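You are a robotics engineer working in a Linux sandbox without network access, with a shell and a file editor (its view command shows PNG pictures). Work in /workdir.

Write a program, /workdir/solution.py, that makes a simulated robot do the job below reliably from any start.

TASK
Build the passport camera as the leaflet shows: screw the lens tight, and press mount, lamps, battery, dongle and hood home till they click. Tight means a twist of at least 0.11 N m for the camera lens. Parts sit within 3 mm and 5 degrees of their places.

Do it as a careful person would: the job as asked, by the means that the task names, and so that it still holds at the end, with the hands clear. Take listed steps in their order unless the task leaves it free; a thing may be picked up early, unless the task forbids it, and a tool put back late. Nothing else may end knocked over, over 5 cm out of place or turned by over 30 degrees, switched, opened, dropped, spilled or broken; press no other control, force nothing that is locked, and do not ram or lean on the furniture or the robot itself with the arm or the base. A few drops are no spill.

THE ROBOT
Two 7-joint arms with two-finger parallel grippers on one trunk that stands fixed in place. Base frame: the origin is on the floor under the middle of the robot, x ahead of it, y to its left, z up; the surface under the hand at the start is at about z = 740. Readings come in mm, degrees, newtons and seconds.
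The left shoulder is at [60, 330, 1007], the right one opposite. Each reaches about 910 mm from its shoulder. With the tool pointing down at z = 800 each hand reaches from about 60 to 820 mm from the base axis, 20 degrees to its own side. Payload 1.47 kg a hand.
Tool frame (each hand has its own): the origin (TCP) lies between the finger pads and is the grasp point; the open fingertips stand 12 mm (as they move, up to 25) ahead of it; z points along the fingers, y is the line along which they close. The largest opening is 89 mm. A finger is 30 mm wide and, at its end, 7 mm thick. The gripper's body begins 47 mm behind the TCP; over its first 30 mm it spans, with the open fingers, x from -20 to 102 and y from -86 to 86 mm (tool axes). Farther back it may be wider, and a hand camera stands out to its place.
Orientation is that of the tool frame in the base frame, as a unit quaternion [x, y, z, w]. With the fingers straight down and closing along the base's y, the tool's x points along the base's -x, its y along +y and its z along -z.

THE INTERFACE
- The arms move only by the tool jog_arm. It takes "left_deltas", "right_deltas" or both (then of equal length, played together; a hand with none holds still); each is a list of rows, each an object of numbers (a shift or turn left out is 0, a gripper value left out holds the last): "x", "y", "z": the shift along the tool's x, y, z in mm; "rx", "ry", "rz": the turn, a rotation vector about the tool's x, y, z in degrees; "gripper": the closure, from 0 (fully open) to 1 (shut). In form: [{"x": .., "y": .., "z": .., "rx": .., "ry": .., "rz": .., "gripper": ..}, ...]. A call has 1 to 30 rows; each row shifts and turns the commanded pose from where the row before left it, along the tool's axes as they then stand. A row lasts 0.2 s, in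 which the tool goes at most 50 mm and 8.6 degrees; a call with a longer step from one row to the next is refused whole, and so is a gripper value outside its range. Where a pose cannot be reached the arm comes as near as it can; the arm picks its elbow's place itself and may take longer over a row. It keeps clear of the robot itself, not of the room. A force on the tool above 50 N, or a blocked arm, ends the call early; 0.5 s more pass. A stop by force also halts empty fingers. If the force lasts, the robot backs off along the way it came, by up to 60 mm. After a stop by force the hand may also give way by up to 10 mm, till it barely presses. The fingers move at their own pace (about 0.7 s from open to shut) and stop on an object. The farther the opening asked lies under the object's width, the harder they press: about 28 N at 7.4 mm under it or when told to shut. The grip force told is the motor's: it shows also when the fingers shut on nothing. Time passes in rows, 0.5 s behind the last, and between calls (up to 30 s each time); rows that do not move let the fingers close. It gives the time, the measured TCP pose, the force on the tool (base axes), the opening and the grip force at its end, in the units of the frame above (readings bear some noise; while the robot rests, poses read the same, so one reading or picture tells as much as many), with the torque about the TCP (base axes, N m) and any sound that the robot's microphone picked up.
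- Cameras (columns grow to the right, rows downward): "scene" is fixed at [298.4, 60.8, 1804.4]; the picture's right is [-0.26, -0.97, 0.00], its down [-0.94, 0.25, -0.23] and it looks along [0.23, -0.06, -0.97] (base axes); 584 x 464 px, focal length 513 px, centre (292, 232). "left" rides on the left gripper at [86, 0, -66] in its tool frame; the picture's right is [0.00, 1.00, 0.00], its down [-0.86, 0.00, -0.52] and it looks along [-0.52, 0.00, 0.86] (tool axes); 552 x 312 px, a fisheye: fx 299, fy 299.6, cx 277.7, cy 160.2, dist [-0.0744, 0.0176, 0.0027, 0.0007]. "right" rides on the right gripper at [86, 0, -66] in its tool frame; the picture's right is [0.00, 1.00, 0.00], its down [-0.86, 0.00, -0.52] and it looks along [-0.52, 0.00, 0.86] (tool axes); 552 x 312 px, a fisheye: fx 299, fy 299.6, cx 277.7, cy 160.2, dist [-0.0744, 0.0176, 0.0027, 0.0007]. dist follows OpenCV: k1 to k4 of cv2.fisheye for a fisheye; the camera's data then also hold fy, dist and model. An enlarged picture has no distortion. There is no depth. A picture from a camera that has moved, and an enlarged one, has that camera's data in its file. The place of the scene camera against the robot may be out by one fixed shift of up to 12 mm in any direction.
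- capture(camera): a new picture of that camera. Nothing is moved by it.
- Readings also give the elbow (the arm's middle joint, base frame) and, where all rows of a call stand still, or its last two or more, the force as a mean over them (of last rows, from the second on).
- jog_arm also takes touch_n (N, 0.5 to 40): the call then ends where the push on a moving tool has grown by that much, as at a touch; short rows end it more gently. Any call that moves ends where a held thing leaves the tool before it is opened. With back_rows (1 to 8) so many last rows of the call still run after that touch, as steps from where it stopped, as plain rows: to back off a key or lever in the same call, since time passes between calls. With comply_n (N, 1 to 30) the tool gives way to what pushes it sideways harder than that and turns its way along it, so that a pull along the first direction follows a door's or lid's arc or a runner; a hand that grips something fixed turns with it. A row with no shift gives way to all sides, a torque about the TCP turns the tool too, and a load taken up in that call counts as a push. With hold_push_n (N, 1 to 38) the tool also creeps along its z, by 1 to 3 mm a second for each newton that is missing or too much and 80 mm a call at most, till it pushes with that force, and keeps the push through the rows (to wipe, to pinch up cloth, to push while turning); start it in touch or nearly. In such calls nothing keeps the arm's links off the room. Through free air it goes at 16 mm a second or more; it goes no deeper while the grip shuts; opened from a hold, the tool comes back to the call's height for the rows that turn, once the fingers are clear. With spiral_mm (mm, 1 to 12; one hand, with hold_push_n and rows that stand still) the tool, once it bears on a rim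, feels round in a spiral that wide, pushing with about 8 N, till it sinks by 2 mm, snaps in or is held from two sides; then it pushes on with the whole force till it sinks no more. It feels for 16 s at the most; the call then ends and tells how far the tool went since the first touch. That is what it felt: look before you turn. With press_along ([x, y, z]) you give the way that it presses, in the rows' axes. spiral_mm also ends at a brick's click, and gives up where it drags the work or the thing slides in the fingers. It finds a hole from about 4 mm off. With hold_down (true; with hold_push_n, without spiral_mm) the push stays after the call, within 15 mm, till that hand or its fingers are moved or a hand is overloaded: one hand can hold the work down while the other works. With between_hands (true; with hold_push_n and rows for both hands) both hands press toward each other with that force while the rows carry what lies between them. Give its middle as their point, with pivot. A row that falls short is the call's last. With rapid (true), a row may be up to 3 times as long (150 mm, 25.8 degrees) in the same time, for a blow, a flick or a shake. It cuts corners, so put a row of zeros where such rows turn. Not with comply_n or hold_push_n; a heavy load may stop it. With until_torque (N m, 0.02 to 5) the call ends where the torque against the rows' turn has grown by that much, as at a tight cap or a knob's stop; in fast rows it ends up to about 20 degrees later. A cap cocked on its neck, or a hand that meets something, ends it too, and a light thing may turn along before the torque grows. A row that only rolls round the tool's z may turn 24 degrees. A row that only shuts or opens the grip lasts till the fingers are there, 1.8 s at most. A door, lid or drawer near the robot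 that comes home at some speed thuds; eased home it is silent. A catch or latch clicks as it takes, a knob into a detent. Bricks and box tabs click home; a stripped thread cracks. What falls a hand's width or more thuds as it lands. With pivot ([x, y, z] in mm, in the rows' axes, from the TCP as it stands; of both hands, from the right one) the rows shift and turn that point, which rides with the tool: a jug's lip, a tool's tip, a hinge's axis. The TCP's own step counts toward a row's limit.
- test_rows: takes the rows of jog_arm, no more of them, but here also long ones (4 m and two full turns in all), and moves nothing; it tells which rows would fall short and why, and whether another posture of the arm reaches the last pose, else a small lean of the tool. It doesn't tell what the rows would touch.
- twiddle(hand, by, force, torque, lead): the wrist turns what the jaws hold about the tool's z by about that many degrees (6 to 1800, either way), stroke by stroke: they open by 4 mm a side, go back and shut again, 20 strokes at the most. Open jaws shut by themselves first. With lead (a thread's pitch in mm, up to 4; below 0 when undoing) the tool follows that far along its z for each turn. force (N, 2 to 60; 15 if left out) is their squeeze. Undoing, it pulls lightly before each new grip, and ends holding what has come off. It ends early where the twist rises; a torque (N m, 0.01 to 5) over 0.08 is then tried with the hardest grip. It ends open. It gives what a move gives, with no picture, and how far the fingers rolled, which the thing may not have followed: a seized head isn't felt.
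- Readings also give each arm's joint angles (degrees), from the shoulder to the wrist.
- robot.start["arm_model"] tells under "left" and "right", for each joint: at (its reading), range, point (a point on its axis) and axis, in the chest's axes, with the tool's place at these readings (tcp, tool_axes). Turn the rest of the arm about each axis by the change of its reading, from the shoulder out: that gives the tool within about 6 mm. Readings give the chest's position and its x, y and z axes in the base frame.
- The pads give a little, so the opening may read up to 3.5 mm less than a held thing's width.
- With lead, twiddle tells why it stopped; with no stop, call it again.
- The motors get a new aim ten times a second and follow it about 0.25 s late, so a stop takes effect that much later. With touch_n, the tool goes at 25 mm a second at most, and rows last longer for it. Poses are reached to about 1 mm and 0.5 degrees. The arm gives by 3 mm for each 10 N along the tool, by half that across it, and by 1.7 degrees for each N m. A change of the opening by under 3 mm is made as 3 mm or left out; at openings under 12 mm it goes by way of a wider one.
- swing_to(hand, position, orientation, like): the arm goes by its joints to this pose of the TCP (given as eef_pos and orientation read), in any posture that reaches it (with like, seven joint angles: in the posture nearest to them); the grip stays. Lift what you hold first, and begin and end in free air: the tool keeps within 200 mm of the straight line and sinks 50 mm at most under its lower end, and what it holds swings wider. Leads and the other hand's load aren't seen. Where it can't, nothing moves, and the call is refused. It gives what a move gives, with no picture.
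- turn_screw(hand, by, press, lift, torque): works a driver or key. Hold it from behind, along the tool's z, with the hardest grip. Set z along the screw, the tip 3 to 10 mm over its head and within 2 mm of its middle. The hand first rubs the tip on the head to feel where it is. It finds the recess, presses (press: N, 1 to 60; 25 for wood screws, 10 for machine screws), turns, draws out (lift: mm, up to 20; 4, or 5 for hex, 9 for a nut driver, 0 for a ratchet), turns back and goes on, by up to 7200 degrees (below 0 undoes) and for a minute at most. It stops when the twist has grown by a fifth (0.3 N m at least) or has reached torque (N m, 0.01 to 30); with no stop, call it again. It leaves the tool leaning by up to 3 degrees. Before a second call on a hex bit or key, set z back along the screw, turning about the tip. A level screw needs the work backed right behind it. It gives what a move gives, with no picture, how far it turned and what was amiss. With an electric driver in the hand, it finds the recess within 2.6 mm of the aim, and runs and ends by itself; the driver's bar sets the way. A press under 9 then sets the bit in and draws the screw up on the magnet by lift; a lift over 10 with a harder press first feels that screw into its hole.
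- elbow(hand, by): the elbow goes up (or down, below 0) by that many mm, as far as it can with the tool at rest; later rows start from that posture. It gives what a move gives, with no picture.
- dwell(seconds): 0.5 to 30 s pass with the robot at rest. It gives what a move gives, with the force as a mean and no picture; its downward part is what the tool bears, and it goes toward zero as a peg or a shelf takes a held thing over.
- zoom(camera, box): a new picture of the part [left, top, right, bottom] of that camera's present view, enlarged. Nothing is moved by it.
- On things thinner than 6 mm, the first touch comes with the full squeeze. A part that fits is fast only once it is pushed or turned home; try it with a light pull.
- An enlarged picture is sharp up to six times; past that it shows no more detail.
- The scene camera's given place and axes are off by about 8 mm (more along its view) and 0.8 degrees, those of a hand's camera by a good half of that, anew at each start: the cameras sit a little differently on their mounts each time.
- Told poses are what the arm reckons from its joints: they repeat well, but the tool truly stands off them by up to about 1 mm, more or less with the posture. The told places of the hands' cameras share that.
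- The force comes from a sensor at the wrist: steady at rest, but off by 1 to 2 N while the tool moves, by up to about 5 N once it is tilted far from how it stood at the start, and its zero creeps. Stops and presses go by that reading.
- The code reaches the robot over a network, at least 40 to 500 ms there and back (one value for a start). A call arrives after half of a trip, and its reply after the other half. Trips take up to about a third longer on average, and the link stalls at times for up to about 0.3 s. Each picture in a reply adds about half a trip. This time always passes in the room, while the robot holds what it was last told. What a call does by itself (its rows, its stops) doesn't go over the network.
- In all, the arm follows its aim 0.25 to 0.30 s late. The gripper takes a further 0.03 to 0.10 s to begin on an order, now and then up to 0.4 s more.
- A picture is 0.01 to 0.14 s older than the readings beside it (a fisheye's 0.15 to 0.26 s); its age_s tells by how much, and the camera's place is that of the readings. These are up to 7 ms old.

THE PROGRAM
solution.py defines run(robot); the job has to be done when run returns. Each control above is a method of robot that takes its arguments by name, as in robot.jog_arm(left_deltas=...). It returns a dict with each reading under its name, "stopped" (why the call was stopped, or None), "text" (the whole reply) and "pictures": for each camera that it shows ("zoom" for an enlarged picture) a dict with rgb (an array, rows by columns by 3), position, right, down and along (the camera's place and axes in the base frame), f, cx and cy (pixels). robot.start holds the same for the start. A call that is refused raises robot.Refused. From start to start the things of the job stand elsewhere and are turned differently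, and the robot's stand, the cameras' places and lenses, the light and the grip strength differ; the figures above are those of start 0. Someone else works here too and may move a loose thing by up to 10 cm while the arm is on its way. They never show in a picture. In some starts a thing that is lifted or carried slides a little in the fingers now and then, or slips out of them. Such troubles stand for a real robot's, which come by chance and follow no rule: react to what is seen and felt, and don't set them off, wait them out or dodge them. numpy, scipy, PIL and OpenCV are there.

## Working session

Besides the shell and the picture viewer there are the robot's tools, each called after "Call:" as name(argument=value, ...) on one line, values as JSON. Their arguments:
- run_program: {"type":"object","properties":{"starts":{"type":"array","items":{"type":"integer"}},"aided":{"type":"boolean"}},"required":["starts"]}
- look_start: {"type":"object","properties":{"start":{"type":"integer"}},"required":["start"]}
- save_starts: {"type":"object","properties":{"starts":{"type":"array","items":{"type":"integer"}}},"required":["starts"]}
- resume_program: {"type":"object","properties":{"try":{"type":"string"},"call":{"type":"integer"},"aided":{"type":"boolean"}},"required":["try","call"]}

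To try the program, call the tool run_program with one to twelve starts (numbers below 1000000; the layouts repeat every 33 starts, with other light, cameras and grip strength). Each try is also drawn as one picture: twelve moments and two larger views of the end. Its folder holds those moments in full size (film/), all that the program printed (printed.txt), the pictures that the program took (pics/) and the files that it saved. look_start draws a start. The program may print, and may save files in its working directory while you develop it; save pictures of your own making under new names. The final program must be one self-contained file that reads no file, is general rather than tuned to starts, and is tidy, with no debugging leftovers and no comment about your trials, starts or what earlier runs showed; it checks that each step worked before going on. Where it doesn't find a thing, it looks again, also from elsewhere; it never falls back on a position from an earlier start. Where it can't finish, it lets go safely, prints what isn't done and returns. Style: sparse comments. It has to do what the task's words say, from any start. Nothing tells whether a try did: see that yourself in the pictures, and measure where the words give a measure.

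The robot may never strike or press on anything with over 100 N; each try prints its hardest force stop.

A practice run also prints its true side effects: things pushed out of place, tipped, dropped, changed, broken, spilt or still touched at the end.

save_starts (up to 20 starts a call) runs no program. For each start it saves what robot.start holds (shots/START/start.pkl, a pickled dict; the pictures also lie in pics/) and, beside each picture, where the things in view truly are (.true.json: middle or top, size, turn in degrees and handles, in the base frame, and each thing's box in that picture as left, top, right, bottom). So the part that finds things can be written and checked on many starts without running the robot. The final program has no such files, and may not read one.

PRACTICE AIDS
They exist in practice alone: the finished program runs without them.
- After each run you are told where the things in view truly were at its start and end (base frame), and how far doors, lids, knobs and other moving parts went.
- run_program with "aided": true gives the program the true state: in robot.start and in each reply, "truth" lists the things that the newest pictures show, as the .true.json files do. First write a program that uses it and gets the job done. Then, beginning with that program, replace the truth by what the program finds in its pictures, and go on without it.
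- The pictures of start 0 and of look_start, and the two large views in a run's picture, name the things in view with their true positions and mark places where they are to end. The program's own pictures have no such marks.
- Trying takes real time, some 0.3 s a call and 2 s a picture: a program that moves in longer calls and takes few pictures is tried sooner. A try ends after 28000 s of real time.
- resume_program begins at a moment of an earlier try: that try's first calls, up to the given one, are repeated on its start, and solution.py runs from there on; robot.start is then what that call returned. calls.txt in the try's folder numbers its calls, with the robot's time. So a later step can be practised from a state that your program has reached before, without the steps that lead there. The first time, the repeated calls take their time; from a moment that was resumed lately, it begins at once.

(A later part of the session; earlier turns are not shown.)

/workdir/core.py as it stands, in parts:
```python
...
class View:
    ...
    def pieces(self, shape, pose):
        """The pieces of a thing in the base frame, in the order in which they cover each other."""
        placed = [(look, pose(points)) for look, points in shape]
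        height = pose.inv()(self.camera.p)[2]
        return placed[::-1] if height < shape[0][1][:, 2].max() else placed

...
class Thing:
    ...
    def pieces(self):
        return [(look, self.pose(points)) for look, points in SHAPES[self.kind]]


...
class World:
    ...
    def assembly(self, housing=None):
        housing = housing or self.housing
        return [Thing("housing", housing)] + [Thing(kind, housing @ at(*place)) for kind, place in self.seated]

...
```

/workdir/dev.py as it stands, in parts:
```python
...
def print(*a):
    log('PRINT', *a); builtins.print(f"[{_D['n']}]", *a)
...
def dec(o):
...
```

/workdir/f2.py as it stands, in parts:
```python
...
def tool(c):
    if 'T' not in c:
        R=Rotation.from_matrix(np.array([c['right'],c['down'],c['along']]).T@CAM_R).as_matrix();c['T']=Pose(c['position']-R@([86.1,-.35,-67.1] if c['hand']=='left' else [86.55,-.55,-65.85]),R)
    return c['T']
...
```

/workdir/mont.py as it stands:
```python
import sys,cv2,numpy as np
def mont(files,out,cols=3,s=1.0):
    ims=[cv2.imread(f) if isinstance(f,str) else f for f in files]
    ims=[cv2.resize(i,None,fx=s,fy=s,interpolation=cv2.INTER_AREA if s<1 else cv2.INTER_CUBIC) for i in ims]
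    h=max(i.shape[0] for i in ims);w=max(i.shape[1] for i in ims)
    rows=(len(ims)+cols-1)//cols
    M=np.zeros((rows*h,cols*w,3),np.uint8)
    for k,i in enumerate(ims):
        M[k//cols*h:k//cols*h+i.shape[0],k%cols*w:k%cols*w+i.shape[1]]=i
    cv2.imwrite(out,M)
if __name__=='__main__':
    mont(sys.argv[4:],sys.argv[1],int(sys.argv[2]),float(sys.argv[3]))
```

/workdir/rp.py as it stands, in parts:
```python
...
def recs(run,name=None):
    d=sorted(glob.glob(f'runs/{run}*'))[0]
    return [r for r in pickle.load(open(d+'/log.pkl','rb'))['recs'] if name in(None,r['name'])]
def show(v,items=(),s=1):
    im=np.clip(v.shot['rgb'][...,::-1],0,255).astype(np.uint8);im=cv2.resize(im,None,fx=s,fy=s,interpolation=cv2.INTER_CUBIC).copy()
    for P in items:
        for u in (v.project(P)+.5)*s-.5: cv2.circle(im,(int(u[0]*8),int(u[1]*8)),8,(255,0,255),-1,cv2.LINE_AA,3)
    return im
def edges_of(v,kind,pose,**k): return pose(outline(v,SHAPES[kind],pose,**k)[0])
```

```bash
cd /workdir && cat src/p7*
```

```text
# ---------------------------------------------------------------- the job

class Job:
    def __init__(self, robot):
        self.sounds = Counter()
        self.arms = [Arm(robot, hand, self.sounds) for hand in HANDS]
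        self.world = World()
        self.rounds = 0
        self.pending = None
        self.silent = []

    # ---- getting about

    def travel(self, arm, goal, opening=None):
        for other in self.arms:
            if other is not arm and other.aim.p[1] * SIDE[other.hand] < 200 + max(goal.p[1] * SIDE[other.hand], 60):
                self.park(other)
        self.cross(arm, goal, opening)

    def cross(self, arm, goal, opening=None):
        points = hand_points(round(max(arm.width, opening or 0)))
        if arm.held:
            outline_points = arm.held.pose(POINTS[arm.held.kind][::3])
            points = np.vstack([points, np.c_[outline_points, np.zeros(len(outline_points))]])
        corners = route(arm, arm.aim, goal, points, self.world.obstacles())
        if opening is not None and norm(corners[0].p - arm.aim.p) > 3 and arm.aim.p[2] < TABLE + 100:
            arm.move(corners.pop(0))
        arm.move(*corners, opening=opening)

    def park(self, arm):
        side = SIDE[arm.hand]
        if arm.aim.p[1] * side < 520 or arm.aim.p[0] > 400:
            self.cross(arm, Pose(np.array([330, 530 * side, 960.0]), pointing(30 * side)))

    def stations(self, arm):
        """The poses to look over the table from; others in each round."""
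        shift = [(0, 0), (25, -70), (-25, 60), (10, -120)][self.rounds % 4]
        return [Pose(np.array([x, y * SIDE[arm.hand], 1080.0]), pointing(0, 31 if x < 600 else 36))
                for x, y in np.add([(380, 230), (530, 290), (670, 230)], shift)]

    def prepare(self):
        arms = [arm for arm in self.arms if arm.offset is None]
        for arm in sorted(arms, key=lambda arm: -arm.pose.p[1] * SIDE[arm.hand]):
            arm.swing(self.stations(arm)[0])
        for arm in arms:
            arm.calibrate()

    def go_up(self, arm, pose):
        """Goes to a high pose and ends in the usual posture."""
        try:
            self.travel(arm, pose, OPEN)
            if np.abs(arm.joints[2::2]).max() < 50:
                return
        except Setback:
            arm.rise(TABLE + 300 - arm.pose.p[2])
        arm.swing(pose)

    def survey(self):
        views = []
        for arm in self.arms:
            stations, own = self.stations(arm), []
            if self.world.housing:
                self.go_up(arm, stations[0])
            for pose in stations:
                arm.move(pose, opening=OPEN)
                own.append(arm.look())
            if arm.gain is None:
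                arm.gain = white_balance(own)
                for view in own:
                    view.rgb *= np.float32(arm.gain)
            views += own
        self.world.update(views)

    # ---- taking a part

    def choose(self, thing, place, takers):
        """A plan to seat the thing, or to set it down at a better spot first; and whether it seats."""
        seat = self.world.housing @ at(*place)
        direct = plan_seating(takers, thing, seat, self.world)
        if direct is None or direct.cost > 13:
            relay = plan_relay(self.arms, takers, thing, seat, self.world)
            if relay and (direct is None or relay.cost + 1 < direct.cost):
                return relay, False
        return direct, True

    def examine(self, arm, thing):
        """Finds from close by how the thing lies."""
        world, kind = self.world, thing.kind
        view = arm.look(thing.middle, 0.5 * np.ptp(POINTS[kind], axis=0).max() + 30)
        behind = world.pieces(world.assembly()) if world.level(thing.middle) > TABLE else []
        options = []
        for rest in PARTS[kind].rests:
            for level in world.levels(thing):
                pose, score = match(view, kind, resting(kind, rest, thing.middle, level, 8), 22)
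                turning = 0 if is_round(kind) and abs(pose.R[2, 2]) > 0.9 else 4
                pose, share = fit_pose(view, kind, pose, [2, 2, 0.3, 0, 0, turning], 2.5, behind=behind, before=view.front)
                options.append((share + min(score, 0.5), pose))
            if max(o[0] for o in options) > 1.05:
                break
        merit, pose = max(options, key=lambda o: o[0])
        if merit < 0.6:
            raise Setback(f"the {kind} is not where it was")
        if kind in ("board", "mount"):
            pose = by_pin_holes(view, kind, pose)
            pose, _ = fit_pose(view, kind, pose, [1, 1, 0.5, 0, 0, 1], 1, behind=behind, before=view.front)
        thing.pose = pose
        world.explain(thing)

    def take(self, thing, place):
        """Grips the thing; returns the plan and whether that leads to the seat."""
        plan = self.choose(thing, place, self.arms)[0] or plan_touch(self.arms, thing.middle + 15 * UP, 40, self.world, thing)
        for _ in range(5):
            if plan is None:
                raise Setback(f"no way to take the {thing.kind}")
            arm = plan.arm
            self.travel(arm, plan.grip.moved(LOOK_RISE * UP), plan.opening)
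            self.examine(arm, thing)
            plan, seats = self.choose(thing, place, [arm])
            if plan is None:
                plan = self.choose(thing, place, self.arms)[0]
                continue
            above = plan.grip.moved(LOOK_RISE * UP)
            if norm(above.p - arm.aim.p) < 14 and norm(rotvec(above.R @ arm.aim.R.T)) < 20:
                break
        else:
            raise Setback(f"the {thing.kind} looks different from each side")
        self.cross(arm, above, plan.opening)
        if arm.feel(plan.grip, 4, 5):
            if arm.pose.p[2] > plan.grip.p[2] + 3:
                arm.failed.append(plan.grip)
                raise Setback(f"the fingers met something over the {thing.kind}")
            arm.follow([arm.aim.moved(1.5 * UP)])
        arm.grip(plan.width - 8)
        if abs(arm.width - plan.width) > 3:
            arm.failed.append(plan.grip)
            arm.grip(plan.opening)
            raise Setback(f"the fingers missed the {thing.kind}")
        arm.held = Thing(thing.kind, centred(arm.pose.inv() @ thing.pose, thing.kind))
        self.world.loose.remove(thing)
        return plan, seats

    def set_down(self, arm, goal):
        """Lowers the held thing onto the table and lets go."""
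        tool = goal @ arm.held.pose.inv()
        self.travel(arm, tool.moved(30 * UP))
        if not arm.feel(tool.moved(10 * UP), 4, 5):
            arm.feel(tool.moved(-3 * UP), 1.5)
        self.world.loose.append(Thing(arm.held.kind, goal))
        arm.release(14)
        arm.rise(35)

    def put_aside(self, arm):
        thing = Thing(arm.held.kind, arm.aim @ arm.held.pose)
        plan = Plan(0, arm, arm.aim, arm.width, arm.width, None)
        options = [option._replace(cost=option.cost + rank / 2 + 20 * (1 - option.goal.R[2] @ thing.pose.R[2]) * (thing.kind != "dongle"))
                   for rank, spot in enumerate(free_spots(self.world, None, thing.middle - [120, 0, 0]))
                   for option in settings_down(plan, thing, spot, near(self.world.obstacles(), spot))]
        if not options:
            raise Setback("no room to set the part down")
        self.set_down(arm, cheapest(options).goal)

    def empty_hands(self):
        for arm in self.arms:
            if arm.pose.p[2] < TABLE + 150:
                arm.rise(25)
            try:
                if arm.held:
                    self.put_aside(arm)
            except Setback:
                if arm.held:
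                    arm.feel(arm.aim.moved((TABLE - 3 - Thing(arm.held.kind, arm.aim @ arm.held.pose).bottom) * UP), 2)
                    arm.release(14)
                arm.rise(35)

    # ---- seating a part

    def clicks_due(self):
        return sum(kind in CLICKING for kind, _ in self.world.seated) - len(self.silent)

    def sight(self, arm, place):
        """With the part over its seat: finds it in the fingers and gives the pose that it is to take."""
        world, kind = self.world, arm.held.kind
        view = arm.look(world.housing(place) + (PARTS[kind].rim + 8) * UP, 62)
        held, share = refit(view, kind, view.tool @ arm.held.pose, [2, 0.4, 1, 0.3, 2, 0.3], axes=view.tool.R,
                            behind=world.pieces(world.assembly()) + view.front)
        if share < 0.2:
            raise Setback(f"the {kind} has shifted in the fingers")
        arm.held.pose = view.tool.inv() @ held
        seat = world.find_seat(view, place, PARTS[kind].base, Thing(kind, held).pieces())
        if is_round(kind):
            return Pose(seat.p, rot(*np.degrees(np.cross(held.R[:, 2], UP))) @ held.R)
        return Pose(seat.p, seat.R if seat.R[:, 0] @ held.R[:, 0] > 0 else seat.R @ rot(z=180))

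    def lower(self, arm, home, radius):
        """Lowers the held part toward this pose of the tool and feels round; true once it is in its seat."""
        kind = arm.held.kind
        part, clicks = PARTS[kind], arm.clicks + (kind in CLICKING)

        def higher_than(height):
            return not (kind in CLICKING and arm.clicks >= clicks) and arm.pose.p[2] - home.p[2] > height

        arm.move(home.moved((part.rim + 7) * UP))
        # A lens that meets its thread while gripped pries the mount loose, so it is let go just before.
        if not arm.feel(home.moved((part.drop if kind == "lens" else -3) * UP), 1.5) and kind == "lens":
            return True
        arm.push(5)
        if higher_than(part.catch + 1.2):
            arm.push_straight(4)
            arm.rub(radius)
        arm.push_straight(8)
        arm.push_home(clicks, *(14, 20) if kind in CLICKING else ())
        return not higher_than((part.rim + part.catch) / 2) or arm.enclosed()

    def insert(self, arm, goal, place):
        """Brings the held part into its seat."""
        kind = arm.held.kind
        rim = PARTS[kind].rim
        for radius in (2, 2.5, 3.5, 4):
            self.travel(arm, (goal @ arm.held.pose.inv()).moved(max(rim + 11, 52 - place[2]) * UP))
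            goal = self.sight(arm, place)
            home = goal @ arm.held.pose.inv()
            if self.lower(arm, home, radius):
                return
            # It stood on the rim, which tells how far it has slid in the fingers.
            slide = np.clip(arm.pose.p[2] - home.p[2] - rim - 1.5, 0, 6)
            arm.held.pose = arm.held.pose.moved(-slide * arm.pose.R[2])
            arm.rise(10)
        raise Setback(f"the {kind} does not go into its seat")

    def draw_near(self, arm):
        """With the board on its pins: draws the housing closer if no hand could stand upright over the lens."""
        lens = Pose(self.world.housing([*CENTRE, 90]), pointing(0))
        best = max(self.arms, key=lambda arm: spare_reach(arm, lens))
        lack, way = 18 - spare_reach(best, lens), (best.shoulder - lens.p) * FLAT
        if lack > 0:
            start = arm.pose.p
            arm.feel(arm.aim.moved(min(lack + 8, 40) * way / norm(way)), 2, 25)
            self.world.housing = self.world.housing.moved((arm.pose.p - start) * FLAT)
            arm.push_straight(2)

    def bring(self, kind, place):
        """Fetches a part, by way of a better spot if need be, and lets it go in its seat."""
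        world = self.world
        for _ in range(4):
            things = [t for t in world.loose if t.kind == kind]
            if not things:
                raise Setback(f"no {kind} is in sight")
            plan, seats = self.take(max(things, key=lambda t: t.middle[0] + 1000 * min(t.score, 0.3)), place)
            if seats:
                break
            self.set_down(plan.arm, plan.goal)
        else:
            raise Setback(f"the {kind} cannot be brought to its seat")
        arm = plan.arm
        self.insert(arm, plan.goal, place)
        if kind == "board":
            self.draw_near(arm)
        world.seated.append((kind, place))
        self.pending = kind, place
        arm.release(7)
        arm.rise(TABLE + place[2] + POINTS[kind][:, 2].max() + 18 - (arm.pose.p[2] - tip(arm.width)))

    # ---- making it fast

    def press(self, kind, place, hard=False):
        """Presses a part with the fingertips till all has clicked; gives how far above home it then stands."""
        world, part = self.world, PARTS[kind]
        opening, face = part.press
        seat = world.housing(place)
        plan = plan_touch(self.arms, seat + face * UP, opening, world)
        if plan is None:
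            raise Setback(f"no way to press the {kind}")
        arm = plan.arm
        self.travel(arm, plan.grip.moved(25 * UP), opening)
        home = plan.grip.moved((world.find_seat(arm.look(seat, 85), place, None).p - seat) * FLAT)
        arm.move(home.moved((part.rim + 5) * UP))
        if arm.feel(home.moved(-4 * UP), 1.5):
            arm.push(5)
            if arm.pose.p[2] - home.p[2] > part.catch + 1.5 and kind not in CLICKING:
                arm.rub(3)
            if arm.pose.p[2] - home.p[2] < part.rim + 1.5:
                arm.push_home(self.clicks_due(), 10, 18, 24, 28, 32, 35, 38, 38)
                if hard and arm.clicks < self.clicks_due():
                    arm.shove()
        height = arm.pose.p[2] - home.p[2]
        arm.rise(25)
        if not -2.5 < height < (part.rim + part.catch) / 2:
            world.seated.remove((kind, place))
            self.pending = None
            raise Setback(f"the {kind} is not in its seat")
        return height

    def screw(self, place):
        """Screws the lens tight with a light, well centred grip, which does not pry the mount loose."""
        centre = self.world.housing([*CENTRE, 70])
        arm = min(self.arms, key=lambda arm: norm(arm.aim.p - centre) - 200 * min(spare_reach(arm, Pose(centre + 25 * UP, pointing(0))), 5))
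        outward = bearing(centre - arm.shoulder)
        self.travel(arm, Pose(centre + 50 * UP, pointing(outward - 45)), 56)
        centre[:2] = self.world.find_seat(arm.look(centre, 62), place, "lens").p[:2]
        arm.move(Pose(centre + 45 * UP, pointing(outward - 45)))
        if arm.feel(Pose(centre, pointing(outward - 45)), 4, 5):
            raise Setback("the fingers met something beside the lens")
        for turn in (-45, 45):
            arm.move(Pose(centre, pointing(outward + turn)), opening=54)
            arm.grip(0)
            across_pads = arm.pose.R[:, 1] * FLAT
            centre = centre + across_pads * (across_pads @ (arm.pose.p - centre))
            arm.grip(54)
        for _ in range(6):
            arm.move(Pose(centre, pointing(outward + 45)), opening=54)
            turned, tight = arm.twiddle(600, 0.18)
            if tight and turned < 15:
                arm.rise(55)
                return
        raise Setback("the lens does not get tight")

    def fasten(self, kind, place):
        """Sees to it that the part last brought is home, and that all before it still are."""
        if kind not in CLICKING:
            self.press(kind, place)
        if kind == "lens":
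            self.screw(place)
            if self.press(kind, place) > 2:
                raise Setback("the lens is not screwed down")
        stack = [step for step in self.world.seated if step[1][:2] == CENTRE]
        others = [step for step in self.world.seated if step not in stack[:-1] and self.sounds["pop"]]
        others.sort(key=lambda step: norm(np.subtract(step[1], place)))
        for rank, step in enumerate([(kind, place)] * 2 + others):
            if self.arms[0].clicks >= self.clicks_due():
                return
            self.press(*step, hard=rank == 1)
        self.silent += [kind if kind in CLICKING else "mount"] * (self.clicks_due() - self.arms[0].clicks)

    # ---- the whole

    def remaining(self):
        """The parts still to go on, step by step."""
        steps = [[item for item in step if item not in self.world.seated or item == self.pending] for step in STEPS]
        return [step for step in steps if step]

    def install(self):
        step = self.pending or max(self.remaining()[0], key=lambda item: self.world.housing(item[1])[0])
        if not self.pending:
            self.bring(*step)
        self.fasten(*step)
        self.pending = None

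    def build(self):
        setbacks = 0
        while self.remaining() and setbacks < 7 and self.rounds < 30:
            try:
                self.empty_hands()
                self.prepare()
                self.survey()
                while self.remaining():
                    self.install()
                    setbacks = 0
            except (Setback, ValueError, cv2.error) as setback:
                print(f"Looking again: {setback}")
                setbacks += 1
            self.rounds += 1

    def finish(self):
        self.empty_hands()
        for arm in self.arms:
            try:
                if self.world.housing:
                    self.park(arm)
            except Setback:
                arm.rise(100)
        undone = [f"fit the {kind}" for step in self.remaining() for kind, _ in step]
        undone += [f"click the {kind} home" for kind in self.silent]
        print("Not done: " + ", ".join(undone) if undone else "The camera is built.")


def run(robot):
    job = Job(robot)
    job.build()
    job.finish()
```

```bash
cd /workdir && cat dev.py lg.sh ins.py mkres.py rp.py; ls runs
```

```text
# ================================================================ DEV ONLY
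import pickle, time, traceback, base64, zlib, builtins
np.set_printoptions(precision=1, suppress=True, linewidth=200)
_LOG = open('log.txt', 'w')
_D = dict(n=0, t=0, truth=[], recs=[], states={}, depth=0, views=[], job=None)
RESUME = None
_KIND = {'camera housing': 'housing', 'sensor board': 'board', 'lens filter': 'filter', 'lens mount': 'mount', 'camera lens': 'lens', 'lens hood': 'hood', 'iris emitter': 'emitter', 'flash pod': 'pod', 'camera battery': 'battery', 'signing dongle': 'dongle'}
def log(*a): builtins.print(' ' * _D['depth'], *a, file=_LOG, flush=True)
def print(*a):
    log('PRINT', *a); builtins.print(f"[{_D['n']}]", *a)
def enc(o):
    if isinstance(o, Pose): return ('#Pose', o.p, o.R)
    if isinstance(o, Thing): return ('#Thing', enc(o.__dict__))
    if isinstance(o, World): return ('#World', enc(o.__dict__))
    if isinstance(o, View): return ('#View', enc({k: v for k, v in o.__dict__.items() if k not in ('rgb', 'classes')}))
    if isinstance(o, Arm): return ('#Arm', enc({k: v for k, v in o.__dict__.items() if k != 'robot'}))
    if isinstance(o, Job): return ('#Job', enc({k: v for k, v in o.__dict__.items() if k != 'robot'}))
    if isinstance(o, dict): return {k: enc(v) for k, v in o.items()}
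    if isinstance(o, (list, tuple)) and not hasattr(o, '_fields'): return type(o)(enc(v) for v in o)
    if hasattr(o, '_fields'): return None
    return o.copy() if isinstance(o, np.ndarray) and o.size < 1000 else o
def dec(o):
    if isinstance(o, tuple) and o and isinstance(o[0], str) and o[0][:1] == '#':
        if o[0] == '#Pose': return Pose(o[1], o[2])
        x = object.__new__(globals()[o[0][1:]]); x.__dict__.update(dec(o[1]))
        if o[0] == '#View':
            x.classes = {}; x.rgb = cv2.GaussianBlur(x.shot['rgb'].astype(np.float32), (0, 0), 0.7) * np.float32(getattr(x, 'gain', 1))
        return x
    if isinstance(o, dict): return {k: dec(v) for k, v in o.items()}
    if isinstance(o, (list, tuple)): return type(o)(dec(v) for v in o)
    return o
def fmt(o):
    if isinstance(o, Pose):
        y, p = yaw_pitch(o.R)
        return f"<{o.p[0]:.1f},{o.p[1]:.1f},{o.p[2]:.1f} " + (f"y{wrap(y):.0f} p{p:.0f}>" if o.R[2, 2] < -0.3 else f"yaw{bearing(o.R[:,0]):.1f} z{o.R[2,2]:.3f}>")
    if isinstance(o, Thing): return f"{o.kind}{fmt(o.pose)}"
    if isinstance(o, Arm): return o.hand[0].upper()
    if isinstance(o, Plan): return f"Plan({o.cost:.1f} {o.arm.hand[0]} {fmt(o.grip)} w{o.width} o{o.opening:.0f} -> {fmt(o.goal)})"
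    if isinstance(o, (View, Job, World)): return ''
    if isinstance(o, (float, np.floating)): return f"{o:.2f}"
    if isinstance(o, (list, tuple)): return '(' + ' '.join(fmt(v) for v in o[:6]) + ')'
    return str(o).replace('\n', ' ')[:70]
def true_near(kind, p):
    c = [t for t in _D['truth'] if _KIND.get(t['name']) == kind]
    if not c: return ''
    t = min(c, key=lambda t: norm(np.array(t['centre']) - p))
    return f"TRUE {t['centre']} yaw{t['yaw']} tilt{t['tilt']} z{t['foot_top_z']}"
_call = Arm.call
def call(self, name, **k):
    _D['n'] += 1
    rows = k.get(self.hand + '_deltas')
    d = f"{len(rows)}r" + ''.join(f" g{(1 - r['gripper']) * OPEN:.0f}" for r in rows if 'gripper' in r) if rows else ''
    d += ''.join(f" {a}={fmt(b)}" for a, b in k.items() if 'deltas' not in a and a not in ('hand', 'like', 'press_along', 'orientation', 'camera'))
    orig = getattr(self.robot, name); got = []
    class R:
        Refused = self.robot.Refused
    def f(**kk):
        got.append(orig(**kk)); return got[0]
    rb = self.robot; r = R(); setattr(r, name, f); self.robot = r
    try:
        return _call(self, name, **k)
    finally:
        self.robot = rb
        if got:
            r = got[0]; _D['t'] = r.get('time_s', _D['t']); _D['last'] = r
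            if r.get('truth'):
                for t in r['truth']:
                    old = [o for o in _D['truth'] if o['name'] == t['name']]
                    if len(old) < sum(o['name'] == t['name'] for o in r['truth']) or (t['name'] in ('flash pod', 'iris emitter') and _D.get('names') != [o['name'] for o in r['truth']]): continue
                    o = min(old, key=lambda o: norm(np.subtract(o['centre'], t['centre'])))
                    dd = norm(np.subtract(o['centre'], t['centre']))
                    if (self.held is None or t['name'] == 'camera housing' or dd > 9) and (dd > 5 or t['name'] == 'camera housing' and dd > 1.8 or abs(t['tilt'] - o['tilt']) > 8) and not (self.held and norm(t['centre'] - (self.pose @ self.held.pose)(POINTS[self.held.kind].mean(0))) < 14):
                        log(f"!! MOVED {t['name']} {o['centre']} yaw{o['yaw']} -> {t['centre']} yaw{t['yaw']} tilt{t['tilt']}")
                _D['truth'] = r['truth']; _D['names'] = [o['name'] for o in r['truth']]
            h = self.hand
            s = ''
            if h + '_eef_pos' in r:
                s = f"{fmt(self.pose)} w{self.width} F{r[h + '_ft_force']}"
                if name in ('swing_to', 'twiddle') or abs(self.joints[[2, 4]]).max() > 60 or abs(self.joints[6]) > 140: s += f" J{np.round(self.joints).astype(int)}"
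            known = ('time_s', 'left_', 'right_', 'chest', 'truth', 'left joints', 'right joints')
            extra = ' | '.join(l.strip() for l in r.get('text', '').split('\n') if l.strip() and not l.strip().startswith(known)) if name not in ('zoom', 'capture') else ''
            extra = extra.replace("the force on the tool changed by as much as was asked; the commanded pose now lies on the row's line, as far along as the tool got", 'TOUCH')
            extra = re.sub(r'stops so far[^|]*\|?|; the commanded pose is now the measured one|stopped in row |\((left|right) hand\)', '', extra)
            log(f"#{_D['n']} {_D['t']:.0f}s {h[0].upper()} {name} {d} => {s} {extra[:330]}")
        else: log(f"#{_D['n']} {name} {d} REFUSED")
Arm.call = call
_look = Arm.look
def look(self, *a, **k):
    v = _look(self, *a, **k); v.hand = self.hand; v.n = _D['n']; v.offset = self.offset; v.owner = self.hand; v.gain = 1 if self.gain is None else self.gain; v.width = self.width; _D['views'].append(v); return v
Arm.look = look
def trace(owner, name, after=None, record=False, quiet=False):
    f = getattr(owner, name, None) if owner else globals().get(name)
    if f is None: return
    def g(*a, **k):
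        if not quiet: log(f"{name}({' '.join(fmt(x) for x in a)})")
        rec = None
        if record:
            job = _D['job']; rec = dict(name=name, n=_D['n'], args=enc(a[1:]), job=enc(job) if job else None, truth=_D['truth']); nv = len(_D['views'])
        _D['depth'] += 1; t0 = time.process_time(); out = None
        try:
            out = f(*a, **k)
            if out is not None or after: log(f"{name + ' ' if quiet else ''}-> {fmt(out)} {after(out, *a) if after else ''}" + (f" cpu{time.process_time() - t0:.1f}" if time.process_time() - t0 > 1.5 else ''))
            return out
        except Setback as e:
            log(f"SETBACK in {name}: {e}"); raise
        except Exception:
            log(traceback.format_exc()); raise
        finally:
            _D['depth'] -= 1
            if rec:
                for v in _D['views'][nv:]: v.gain = (lambda g: 1 if g is None else g)(next(x for x in _D['job'].arms if x.hand == v.hand).gain)
                rec.update(views=enc(_D['views'][nv:]), out=enc(out), after=enc(_D['job']), truth_after=_D['truth']); _D['recs'].append(rec)
    setattr(owner, name, g) if owner else globals().__setitem__(name, g)
def _survey(out, job, *a):
    w = job.world
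    return f"housing {fmt(w.housing)} loose " + ' '.join(f"{t.kind[:3]}({t.middle[0]:.0f},{t.middle[1]:.0f}):{t.score:.2f}" for t in w.loose) + f" clutter {len(w.clutter)}"
trace(Job, 'survey', _survey, True)
trace(Job, 'examine', lambda o, j, arm, t, *a: fmt(t) + true_near(t.kind, t.pose.p), True)
trace(Job, 'sight', lambda o, j, arm, *a: f"hold {fmt(arm.held.pose)} at {fmt(arm.pose @ arm.held.pose)} {true_near(arm.held.kind, arm.pose.p)} housing {fmt(j.world.housing)} {true_near('housing', 0)}", True)
trace(Job, 'press', None, True)
trace(Job, 'screw', None, True)
trace(Arm, 'enclosed')
trace(Job, 'choose', quiet=True)
for n in ('draw_near', 'take', 'set_down', 'put_aside', 'insert', 'empty_hands', 'park', 'prepare'): trace(Job, n)
trace(Arm, 'calibrate', lambda o, a: f"{fmt(a.offset.p)} {rotvec(a.offset.R)}")
_fp = fit_pose
def fit_pose(view, kind, pose, *a, **k):
    out = _fp(view, kind, pose, *a, **k)
    if _D.get('live'): log(f"fit {kind} moved {out[0].p - pose.p} turn {rotvec(out[0].R @ pose.R.T)} share {out[1]:.2f}")
    return out
_install = Job.install
def install(self):
    _D['states'][_D['n']] = enc(self)
    kind, place = self.pending or max(self.remaining()[0], key=lambda item: self.world.housing(item[1])[0])
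    log(f"==== INSTALL {kind} {np.round(place)} after call {_D['n']}")
    _install(self)
    log(f"==== DONE {kind}", true_near(kind, self.world.housing(place)), 'want', self.world.housing(place), true_near('housing', 0))
Job.install = install
_init = Job.__init__
def init(self, robot):
    _D['job'] = self; _D['live'] = True
    if RESUME:
        n, st = pickle.loads(zlib.decompress(base64.b64decode(RESUME)))
        self.__dict__.update(dec(st).__dict__); _D['n'] = n; self.robot = robot
        self.sounds = Counter(self.sounds)
        for a in self.arms: a.robot = robot; a.sounds = self.sounds
        def once(): del self.survey, self.empty_hands
        self.survey = once; self.empty_hands = lambda: None
    else: _init(self, robot)
Job.__init__ = init
_enc = enc
def enc(o):
    if isinstance(o, Job): return ('#Job', _enc({k: v for k, v in o.__dict__.items() if k != 'robot' and not callable(v)}))
    return _enc(o)
_run = run
def run(robot):
    try: _run(robot)
    except BaseException:
        log(traceback.format_exc()); builtins.print(traceback.format_exc()[-250:])
    finally:
        pickle.dump(dict(recs=_D['recs'], states=_D['states']), open('log.pkl', 'wb'))
        builtins.print('calls', _D['n'], 'time', _D['t'])
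#!/bin/bash
# lg.sh RUN : digest of logs
for d in runs/$1*; do echo "## $d $(tail -1 $d/printed.txt | cut -c1-80)"; grep -n "PRINT\|!!\|Traceback\|Error\|REFUSED\|left the tool\|thud\|crack\|above 50\|blocked\|set_down(\|spiral_mm" $d/log.txt | sed 's/  */ /g' | cut -c1-${2:-190} | head -${3:-25}; done
# ins.py RUN kind : heights (above home) of the held part during insertion
import sys,re,glob
for d in sorted(glob.glob(f'runs/{sys.argv[1]}*')):
    z=0;L=open(d+'/log.txt').read().split('\n');kind=None;off=None;line=''
    for l in L:
        m=re.search(r'==== INSTALL (\w+) \[(.*?)\]',l)
        if m:
            kind=m[1];home=740+float(m[2].split()[-1]);off=None
        if kind not in sys.argv[2:]: continue
        m=re.search(r'-> <[-\d.]+,[-\d.]+,([\d.]+) .*hold .* at <[-\d.]+,[-\d.]+,([\d.]+) .*?TRUE.*?z\[([\d.]+)',l)
        if m:
            if line: print(line)
            off=z-float(m[2]); line=f"{d[5:]} {kind} seatz{float(m[1])-home:+.1f} heldz{float(m[2])-float(m[3]):+.1f}:"
        m=re.search(r'#\d+ \d+s \w jog_arm (\d+)r(.*?)=> <[-\d.]+,[-\d.]+,([\d.]+) ',l)
        if m:
            z=float(m[3])
            if off is not None and ('push' in m[2] or 'touch' in m[2]):
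                f=re.search(r'_n=([\d.]+)',m[2])[1]
                line+=f" {'T' if 'touch' in m[2] else 'rub' if m[1]=='30' else 'sp' if 'spiral' in m[2] else f}:{z-off-home:.1f}"+('*' if 'heard' in l else '')
            if ' g' in m[2]: off=None
    if line: print(line)
# mkres.py RUNDIR CALL : builds solution.py that resumes from the state saved after that call
import sys,pickle,zlib,base64,os,glob
d=sorted(glob.glob(f'runs/{sys.argv[1]}*'))[0]
S=pickle.load(open(d+'/log.pkl','rb'))['states'];n=int(sys.argv[2]);st=S[n]
for a in st[1]['arms']:
    w=a[1]['wide'][1];w['shot']=dict(w['shot'],rgb=w['shot']['rgb']*0)
open('v/res.py','w').write(f"RESUME = {base64.b64encode(zlib.compress(pickle.dumps((n,st)))).decode()!r}\n")
os.system('./build.sh dev.py v/res.py '+' '.join(sys.argv[3:]));print(d,n,os.path.getsize('solution.py'))
# offline replay helpers
import os,sys,glob,pickle
src=open('core.py').read()+open('dev.py').read().replace("open('log.txt', 'w')","sys.stdout")
exec(compile(src,'all','exec'),globals())
from mont import mont
def recs(run,name=None):
    d=sorted(glob.glob(f'runs/{run}*'))[0]
    return [r for r in pickle.load(open(d+'/log.pkl','rb'))['recs'] if name in(None,r['name'])]
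def show(v,items=(),s=1):
    im=np.clip(v.shot['rgb'][...,::-1],0,255).astype(np.uint8);im=cv2.resize(im,None,fx=s,fy=s,interpolation=cv2.INTER_CUBIC).copy()
    for P in items:
        for u in (v.project(P)+.5)*s-.5: cv2.circle(im,(int(u[0]*8),int(u[1]*8)),8,(255,0,255),-1,cv2.LINE_AA,3)
    return im
def edges_of(v,kind,pose,**k): return pose(outline(v,SHAPES[kind],pose,**k)[0])
002_start0
003_start0
004_start0
005_start0
006_start0
007_start0
008_start0
009_start0
010_start0
010_start1
010_start2
010_start3
010_start4
010_start5
011_start0
012_start0
012_start1
012_start2
012_start3
013_start1
014_start1
015_start1
016_start1
017_start1
017_start4
017_start5
017_start7
018_start10
018_start11
018_start4
018_start5
018_start6
018_start7
018_start8
018_start9
019_start10
019_start11
019_start4
019_start8
```

```bash
cd /workdir; awk '/==== INSTALL dongle/,/==== DONE dongle/' runs/019_start8/log.txt | cut -c1-230
```

```text
 ==== INSTALL dongle [ 88. -45.  26.] after call 336
 take( dongle<840.0,-296.3,746.0 yaw-90.0 z0.000> (88.00 -45.00 26))
   choose -> (Plan(6.4 r <797.4,-296.3,768.8 y0 p52> w18.6 o33 -> <350.2,78.7,766.0 yaw-6.6 z1.000>) True) 
  park( L)
   #337 599s L jog_arm 28r => <330.3,530.5,958.7 y30 p-0> w41.3 F[0.3, 0.0, 0.7] 
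  #338 605s R jog_arm 24r g33 => <797.0,-297.3,818.7 y-0 p52> w32.9 F[1.3, 2.6, -1.7] 
  examine( R dongle<840.0,-296.3,746.0 yaw-90.0 z0.000>)
   #339 605s R zoom  box=(179 169 353 312) =>  
   fit dongle moved [-0.2  1.6  0. ] turn [-0.   0.   3.5] share 0.92
   -> None dongle<838.5,-292.5,746.0 yaw-76.5 z0.000>TRUE [816.0, -296.0, 746.0] yaw-76.0 tilt90 z[740.0, 752.0]
   choose -> (Plan(5.4 r <797.0,-302.5,768.9 y13 p52> w18.6 o33 -> <350.2,78.7,766.0 yaw-6.6 z1.000>) True) 
  #340 607s R jog_arm 5r g33 => <796.7,-303.7,818.5 y13 p52> w32.9 F[0.8, 2.6, -1.7] 
  #341 610s R jog_arm 14r touch_n=5 => <797.4,-302.8,768.6 y13 p52> w32.9 F[0.8, 2.7, -1.6] 
  #342 611s R jog_arm 1r g11 => <797.4,-302.9,768.8 y13 p52> w19.2 F[0.9, 2.7, -1.5] 
  -> (Plan(5.4 r <797.0,-302.5,768.9 y13 p52> w18.6 o33 -> <350.2,78.7,766.0 yaw-6.6 z1.000>) True) 
 insert( R <350.2,78.7,766.0 yaw-6.6 z1.000> (88.00 -45.00 26))
  #343 617s R jog_arm 26r => <353.0,101.8,834.4 y83 p-38> w19.2 F[0.5, -0.2, 0.1] 
  sight( R (88.00 -45.00 26))
   #344 617s R zoom  box=(130 29 400 298) =>  
   fit dongle moved [-0.  0. -0.] turn [-0.  0.  0.] share 0.38
   fit dongle moved [-0.1  0.5 -0. ] turn [-0.4  0.  -0. ] share 0.43
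   fit dongle moved [ 0.3  2.4 -0.1] turn [-1.4  0.2 -0. ] share 0.52
   fit housing moved [ 0.3  2.  -0.9] turn [-0.  -0.  -0.7] share 0.60
   fit housing moved [ 0.5  1.4 -1.7] turn [ 0. -0. -0.] share 0.82
   -> <350.7,80.2,764.3 yaw-6.6 z1.000> hold <10.1,0.1,46.0 y90 p0> at <350.8,81.6,791.9 yaw-6.7 z1.000> TRUE [350.0, 78.0, 816.0] yaw-6.0 tilt1 z[794.0, 838.0] housing <432.9,25.4,740.0 yaw173.4 z1.000> TRUE [433.0, 25.0, 760.0] 
  #345 618s R jog_arm 2r => <353.4,99.7,824.2 y83 p-36> w19.2 F[0.5, -0.2, 0.0] 
  #346 621s R jog_arm 14r touch_n=4.00 => <353.7,99.8,816.3 y83 p-36> w19.2 F[0.4, -0.2, 0.6] 8 : TOUCH
  #347 622s R jog_arm 5r hold_push_n=5 => <353.6,99.9,816.2 y83 p-37> w19.2 F[0.0, -1.1, 4.7] 
  #348 624s R jog_arm 5r hold_push_n=4 => <353.6,99.9,816.2 y83 p-37> w19.2 F[0.0, -0.8, 4.5] 
  #349 630s R jog_arm 30r hold_push_n=4 => <352.6,100.2,813.8 y83 p-36> w19.2 F[1.6, 0.6, 2.8] 
  #350 632s R jog_arm 5r hold_push_n=8 => <352.9,100.6,813.1 y83 p-36> w19.2 F[0.1, 0.1, 7.5] 
  #351 634s R jog_arm 5r hold_push_n=14 => <352.7,100.6,811.6 y83 p-37> w19.2 F[1.2, -0.1, 13.7] 
  #352 635s R jog_arm 5r hold_push_n=20 => <352.6,100.9,807.2 y83 p-37> w19.2 F[1.2, 0.3, 19.1] heard: snap
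  #353 637s R jog_arm 5r hold_push_n=2 => <352.7,100.7,807.3 y83 p-36> w19.2 F[0.1, 2.3, 2.2] 
 #354 638s R jog_arm 1r g26 => <353.2,98.8,806.7 y83 p-36> w25.9 F[0.4, 0.0, 0.0] 
 #355 640s R jog_arm 6r => <352.8,99.2,853.0 y83 p-36> w25.9 F[0.6, -0.2, -0.1] 
 ==== DONE dongle TRUE [350.0, 78.0, 788.0] yaw-6.0 tilt4 z[766.0, 811.0] want [350.7  80.2 766. ] TRUE [433.0, 25.0, 760.0] yaw174.0 tilt0 z[740.0, 781.0]
```

View /workdir/start0/pics/000_scene.png

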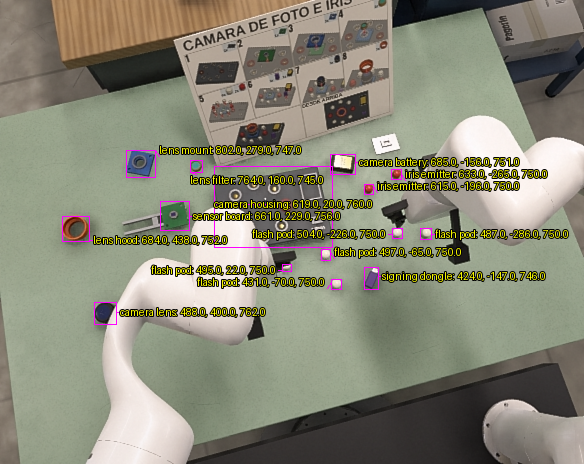

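```bash
cd /workdir && cat mont.py && cat > t15.py <<'E'
exec(open('rp.py').read())
ims=[]
for run in ('019_start8','019_start10','019_start11','019_start4','018_start5','018_start6'):
    for r in recs(run,'sight'):
        job=dec(r['job']);arm=dec(r['args'][0])
        if arm.held.kind!='dongle': continue
        v=dec(r['views'][0]); w=job.world
        pose=v.tool@arm.held.pose
        behind=w.pieces(w.assembly())+v.front
        E=edges_of(v,'dongle',pose,behind=behind)
        ims.append(show(v,[E],1)); builtins.print(run,ims[-1].shape)
        break
ims=[cv2.resize(i,(520,520)) for i in ims]
while len(ims)%3: ims.append(ims[0]*0)
cv2.imwrite('v/d.png',np.vstack([np.hstack(ims[i:i+3]) for i in range(0,len(ims),3)]))
E
python t15.py
```

```text
import sys,cv2,numpy as np
def mont(files,out,cols=3,s=1.0):
    ims=[cv2.imread(f) if isinstance(f,str) else f for f in files]
    ims=[cv2.resize(i,None,fx=s,fy=s,interpolation=cv2.INTER_AREA if s<1 else cv2.INTER_CUBIC) for i in ims]
    h=max(i.shape[0] for i in ims);w=max(i.shape[1] for i in ims)
    rows=(len(ims)+cols-1)//cols
    M=np.zeros((rows*h,cols*w,3),np.uint8)
    for k,i in enumerate(ims):
        M[k//cols*h:k//cols*h+i.shape[0],k%cols*w:k%cols*w+i.shape[1]]=i
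    cv2.imwrite(out,M)
if __name__=='__main__':
    mont(sys.argv[4:],sys.argv[1],int(sys.argv[2]),float(sys.argv[3]))
019_start8 (552, 552, 3)
019_start10 (552, 552, 3)
019_start11 (552, 552, 3)
019_start4 (552, 552, 3)
018_start5 (552, 552, 3)
018_start6 (552, 552, 3)
```

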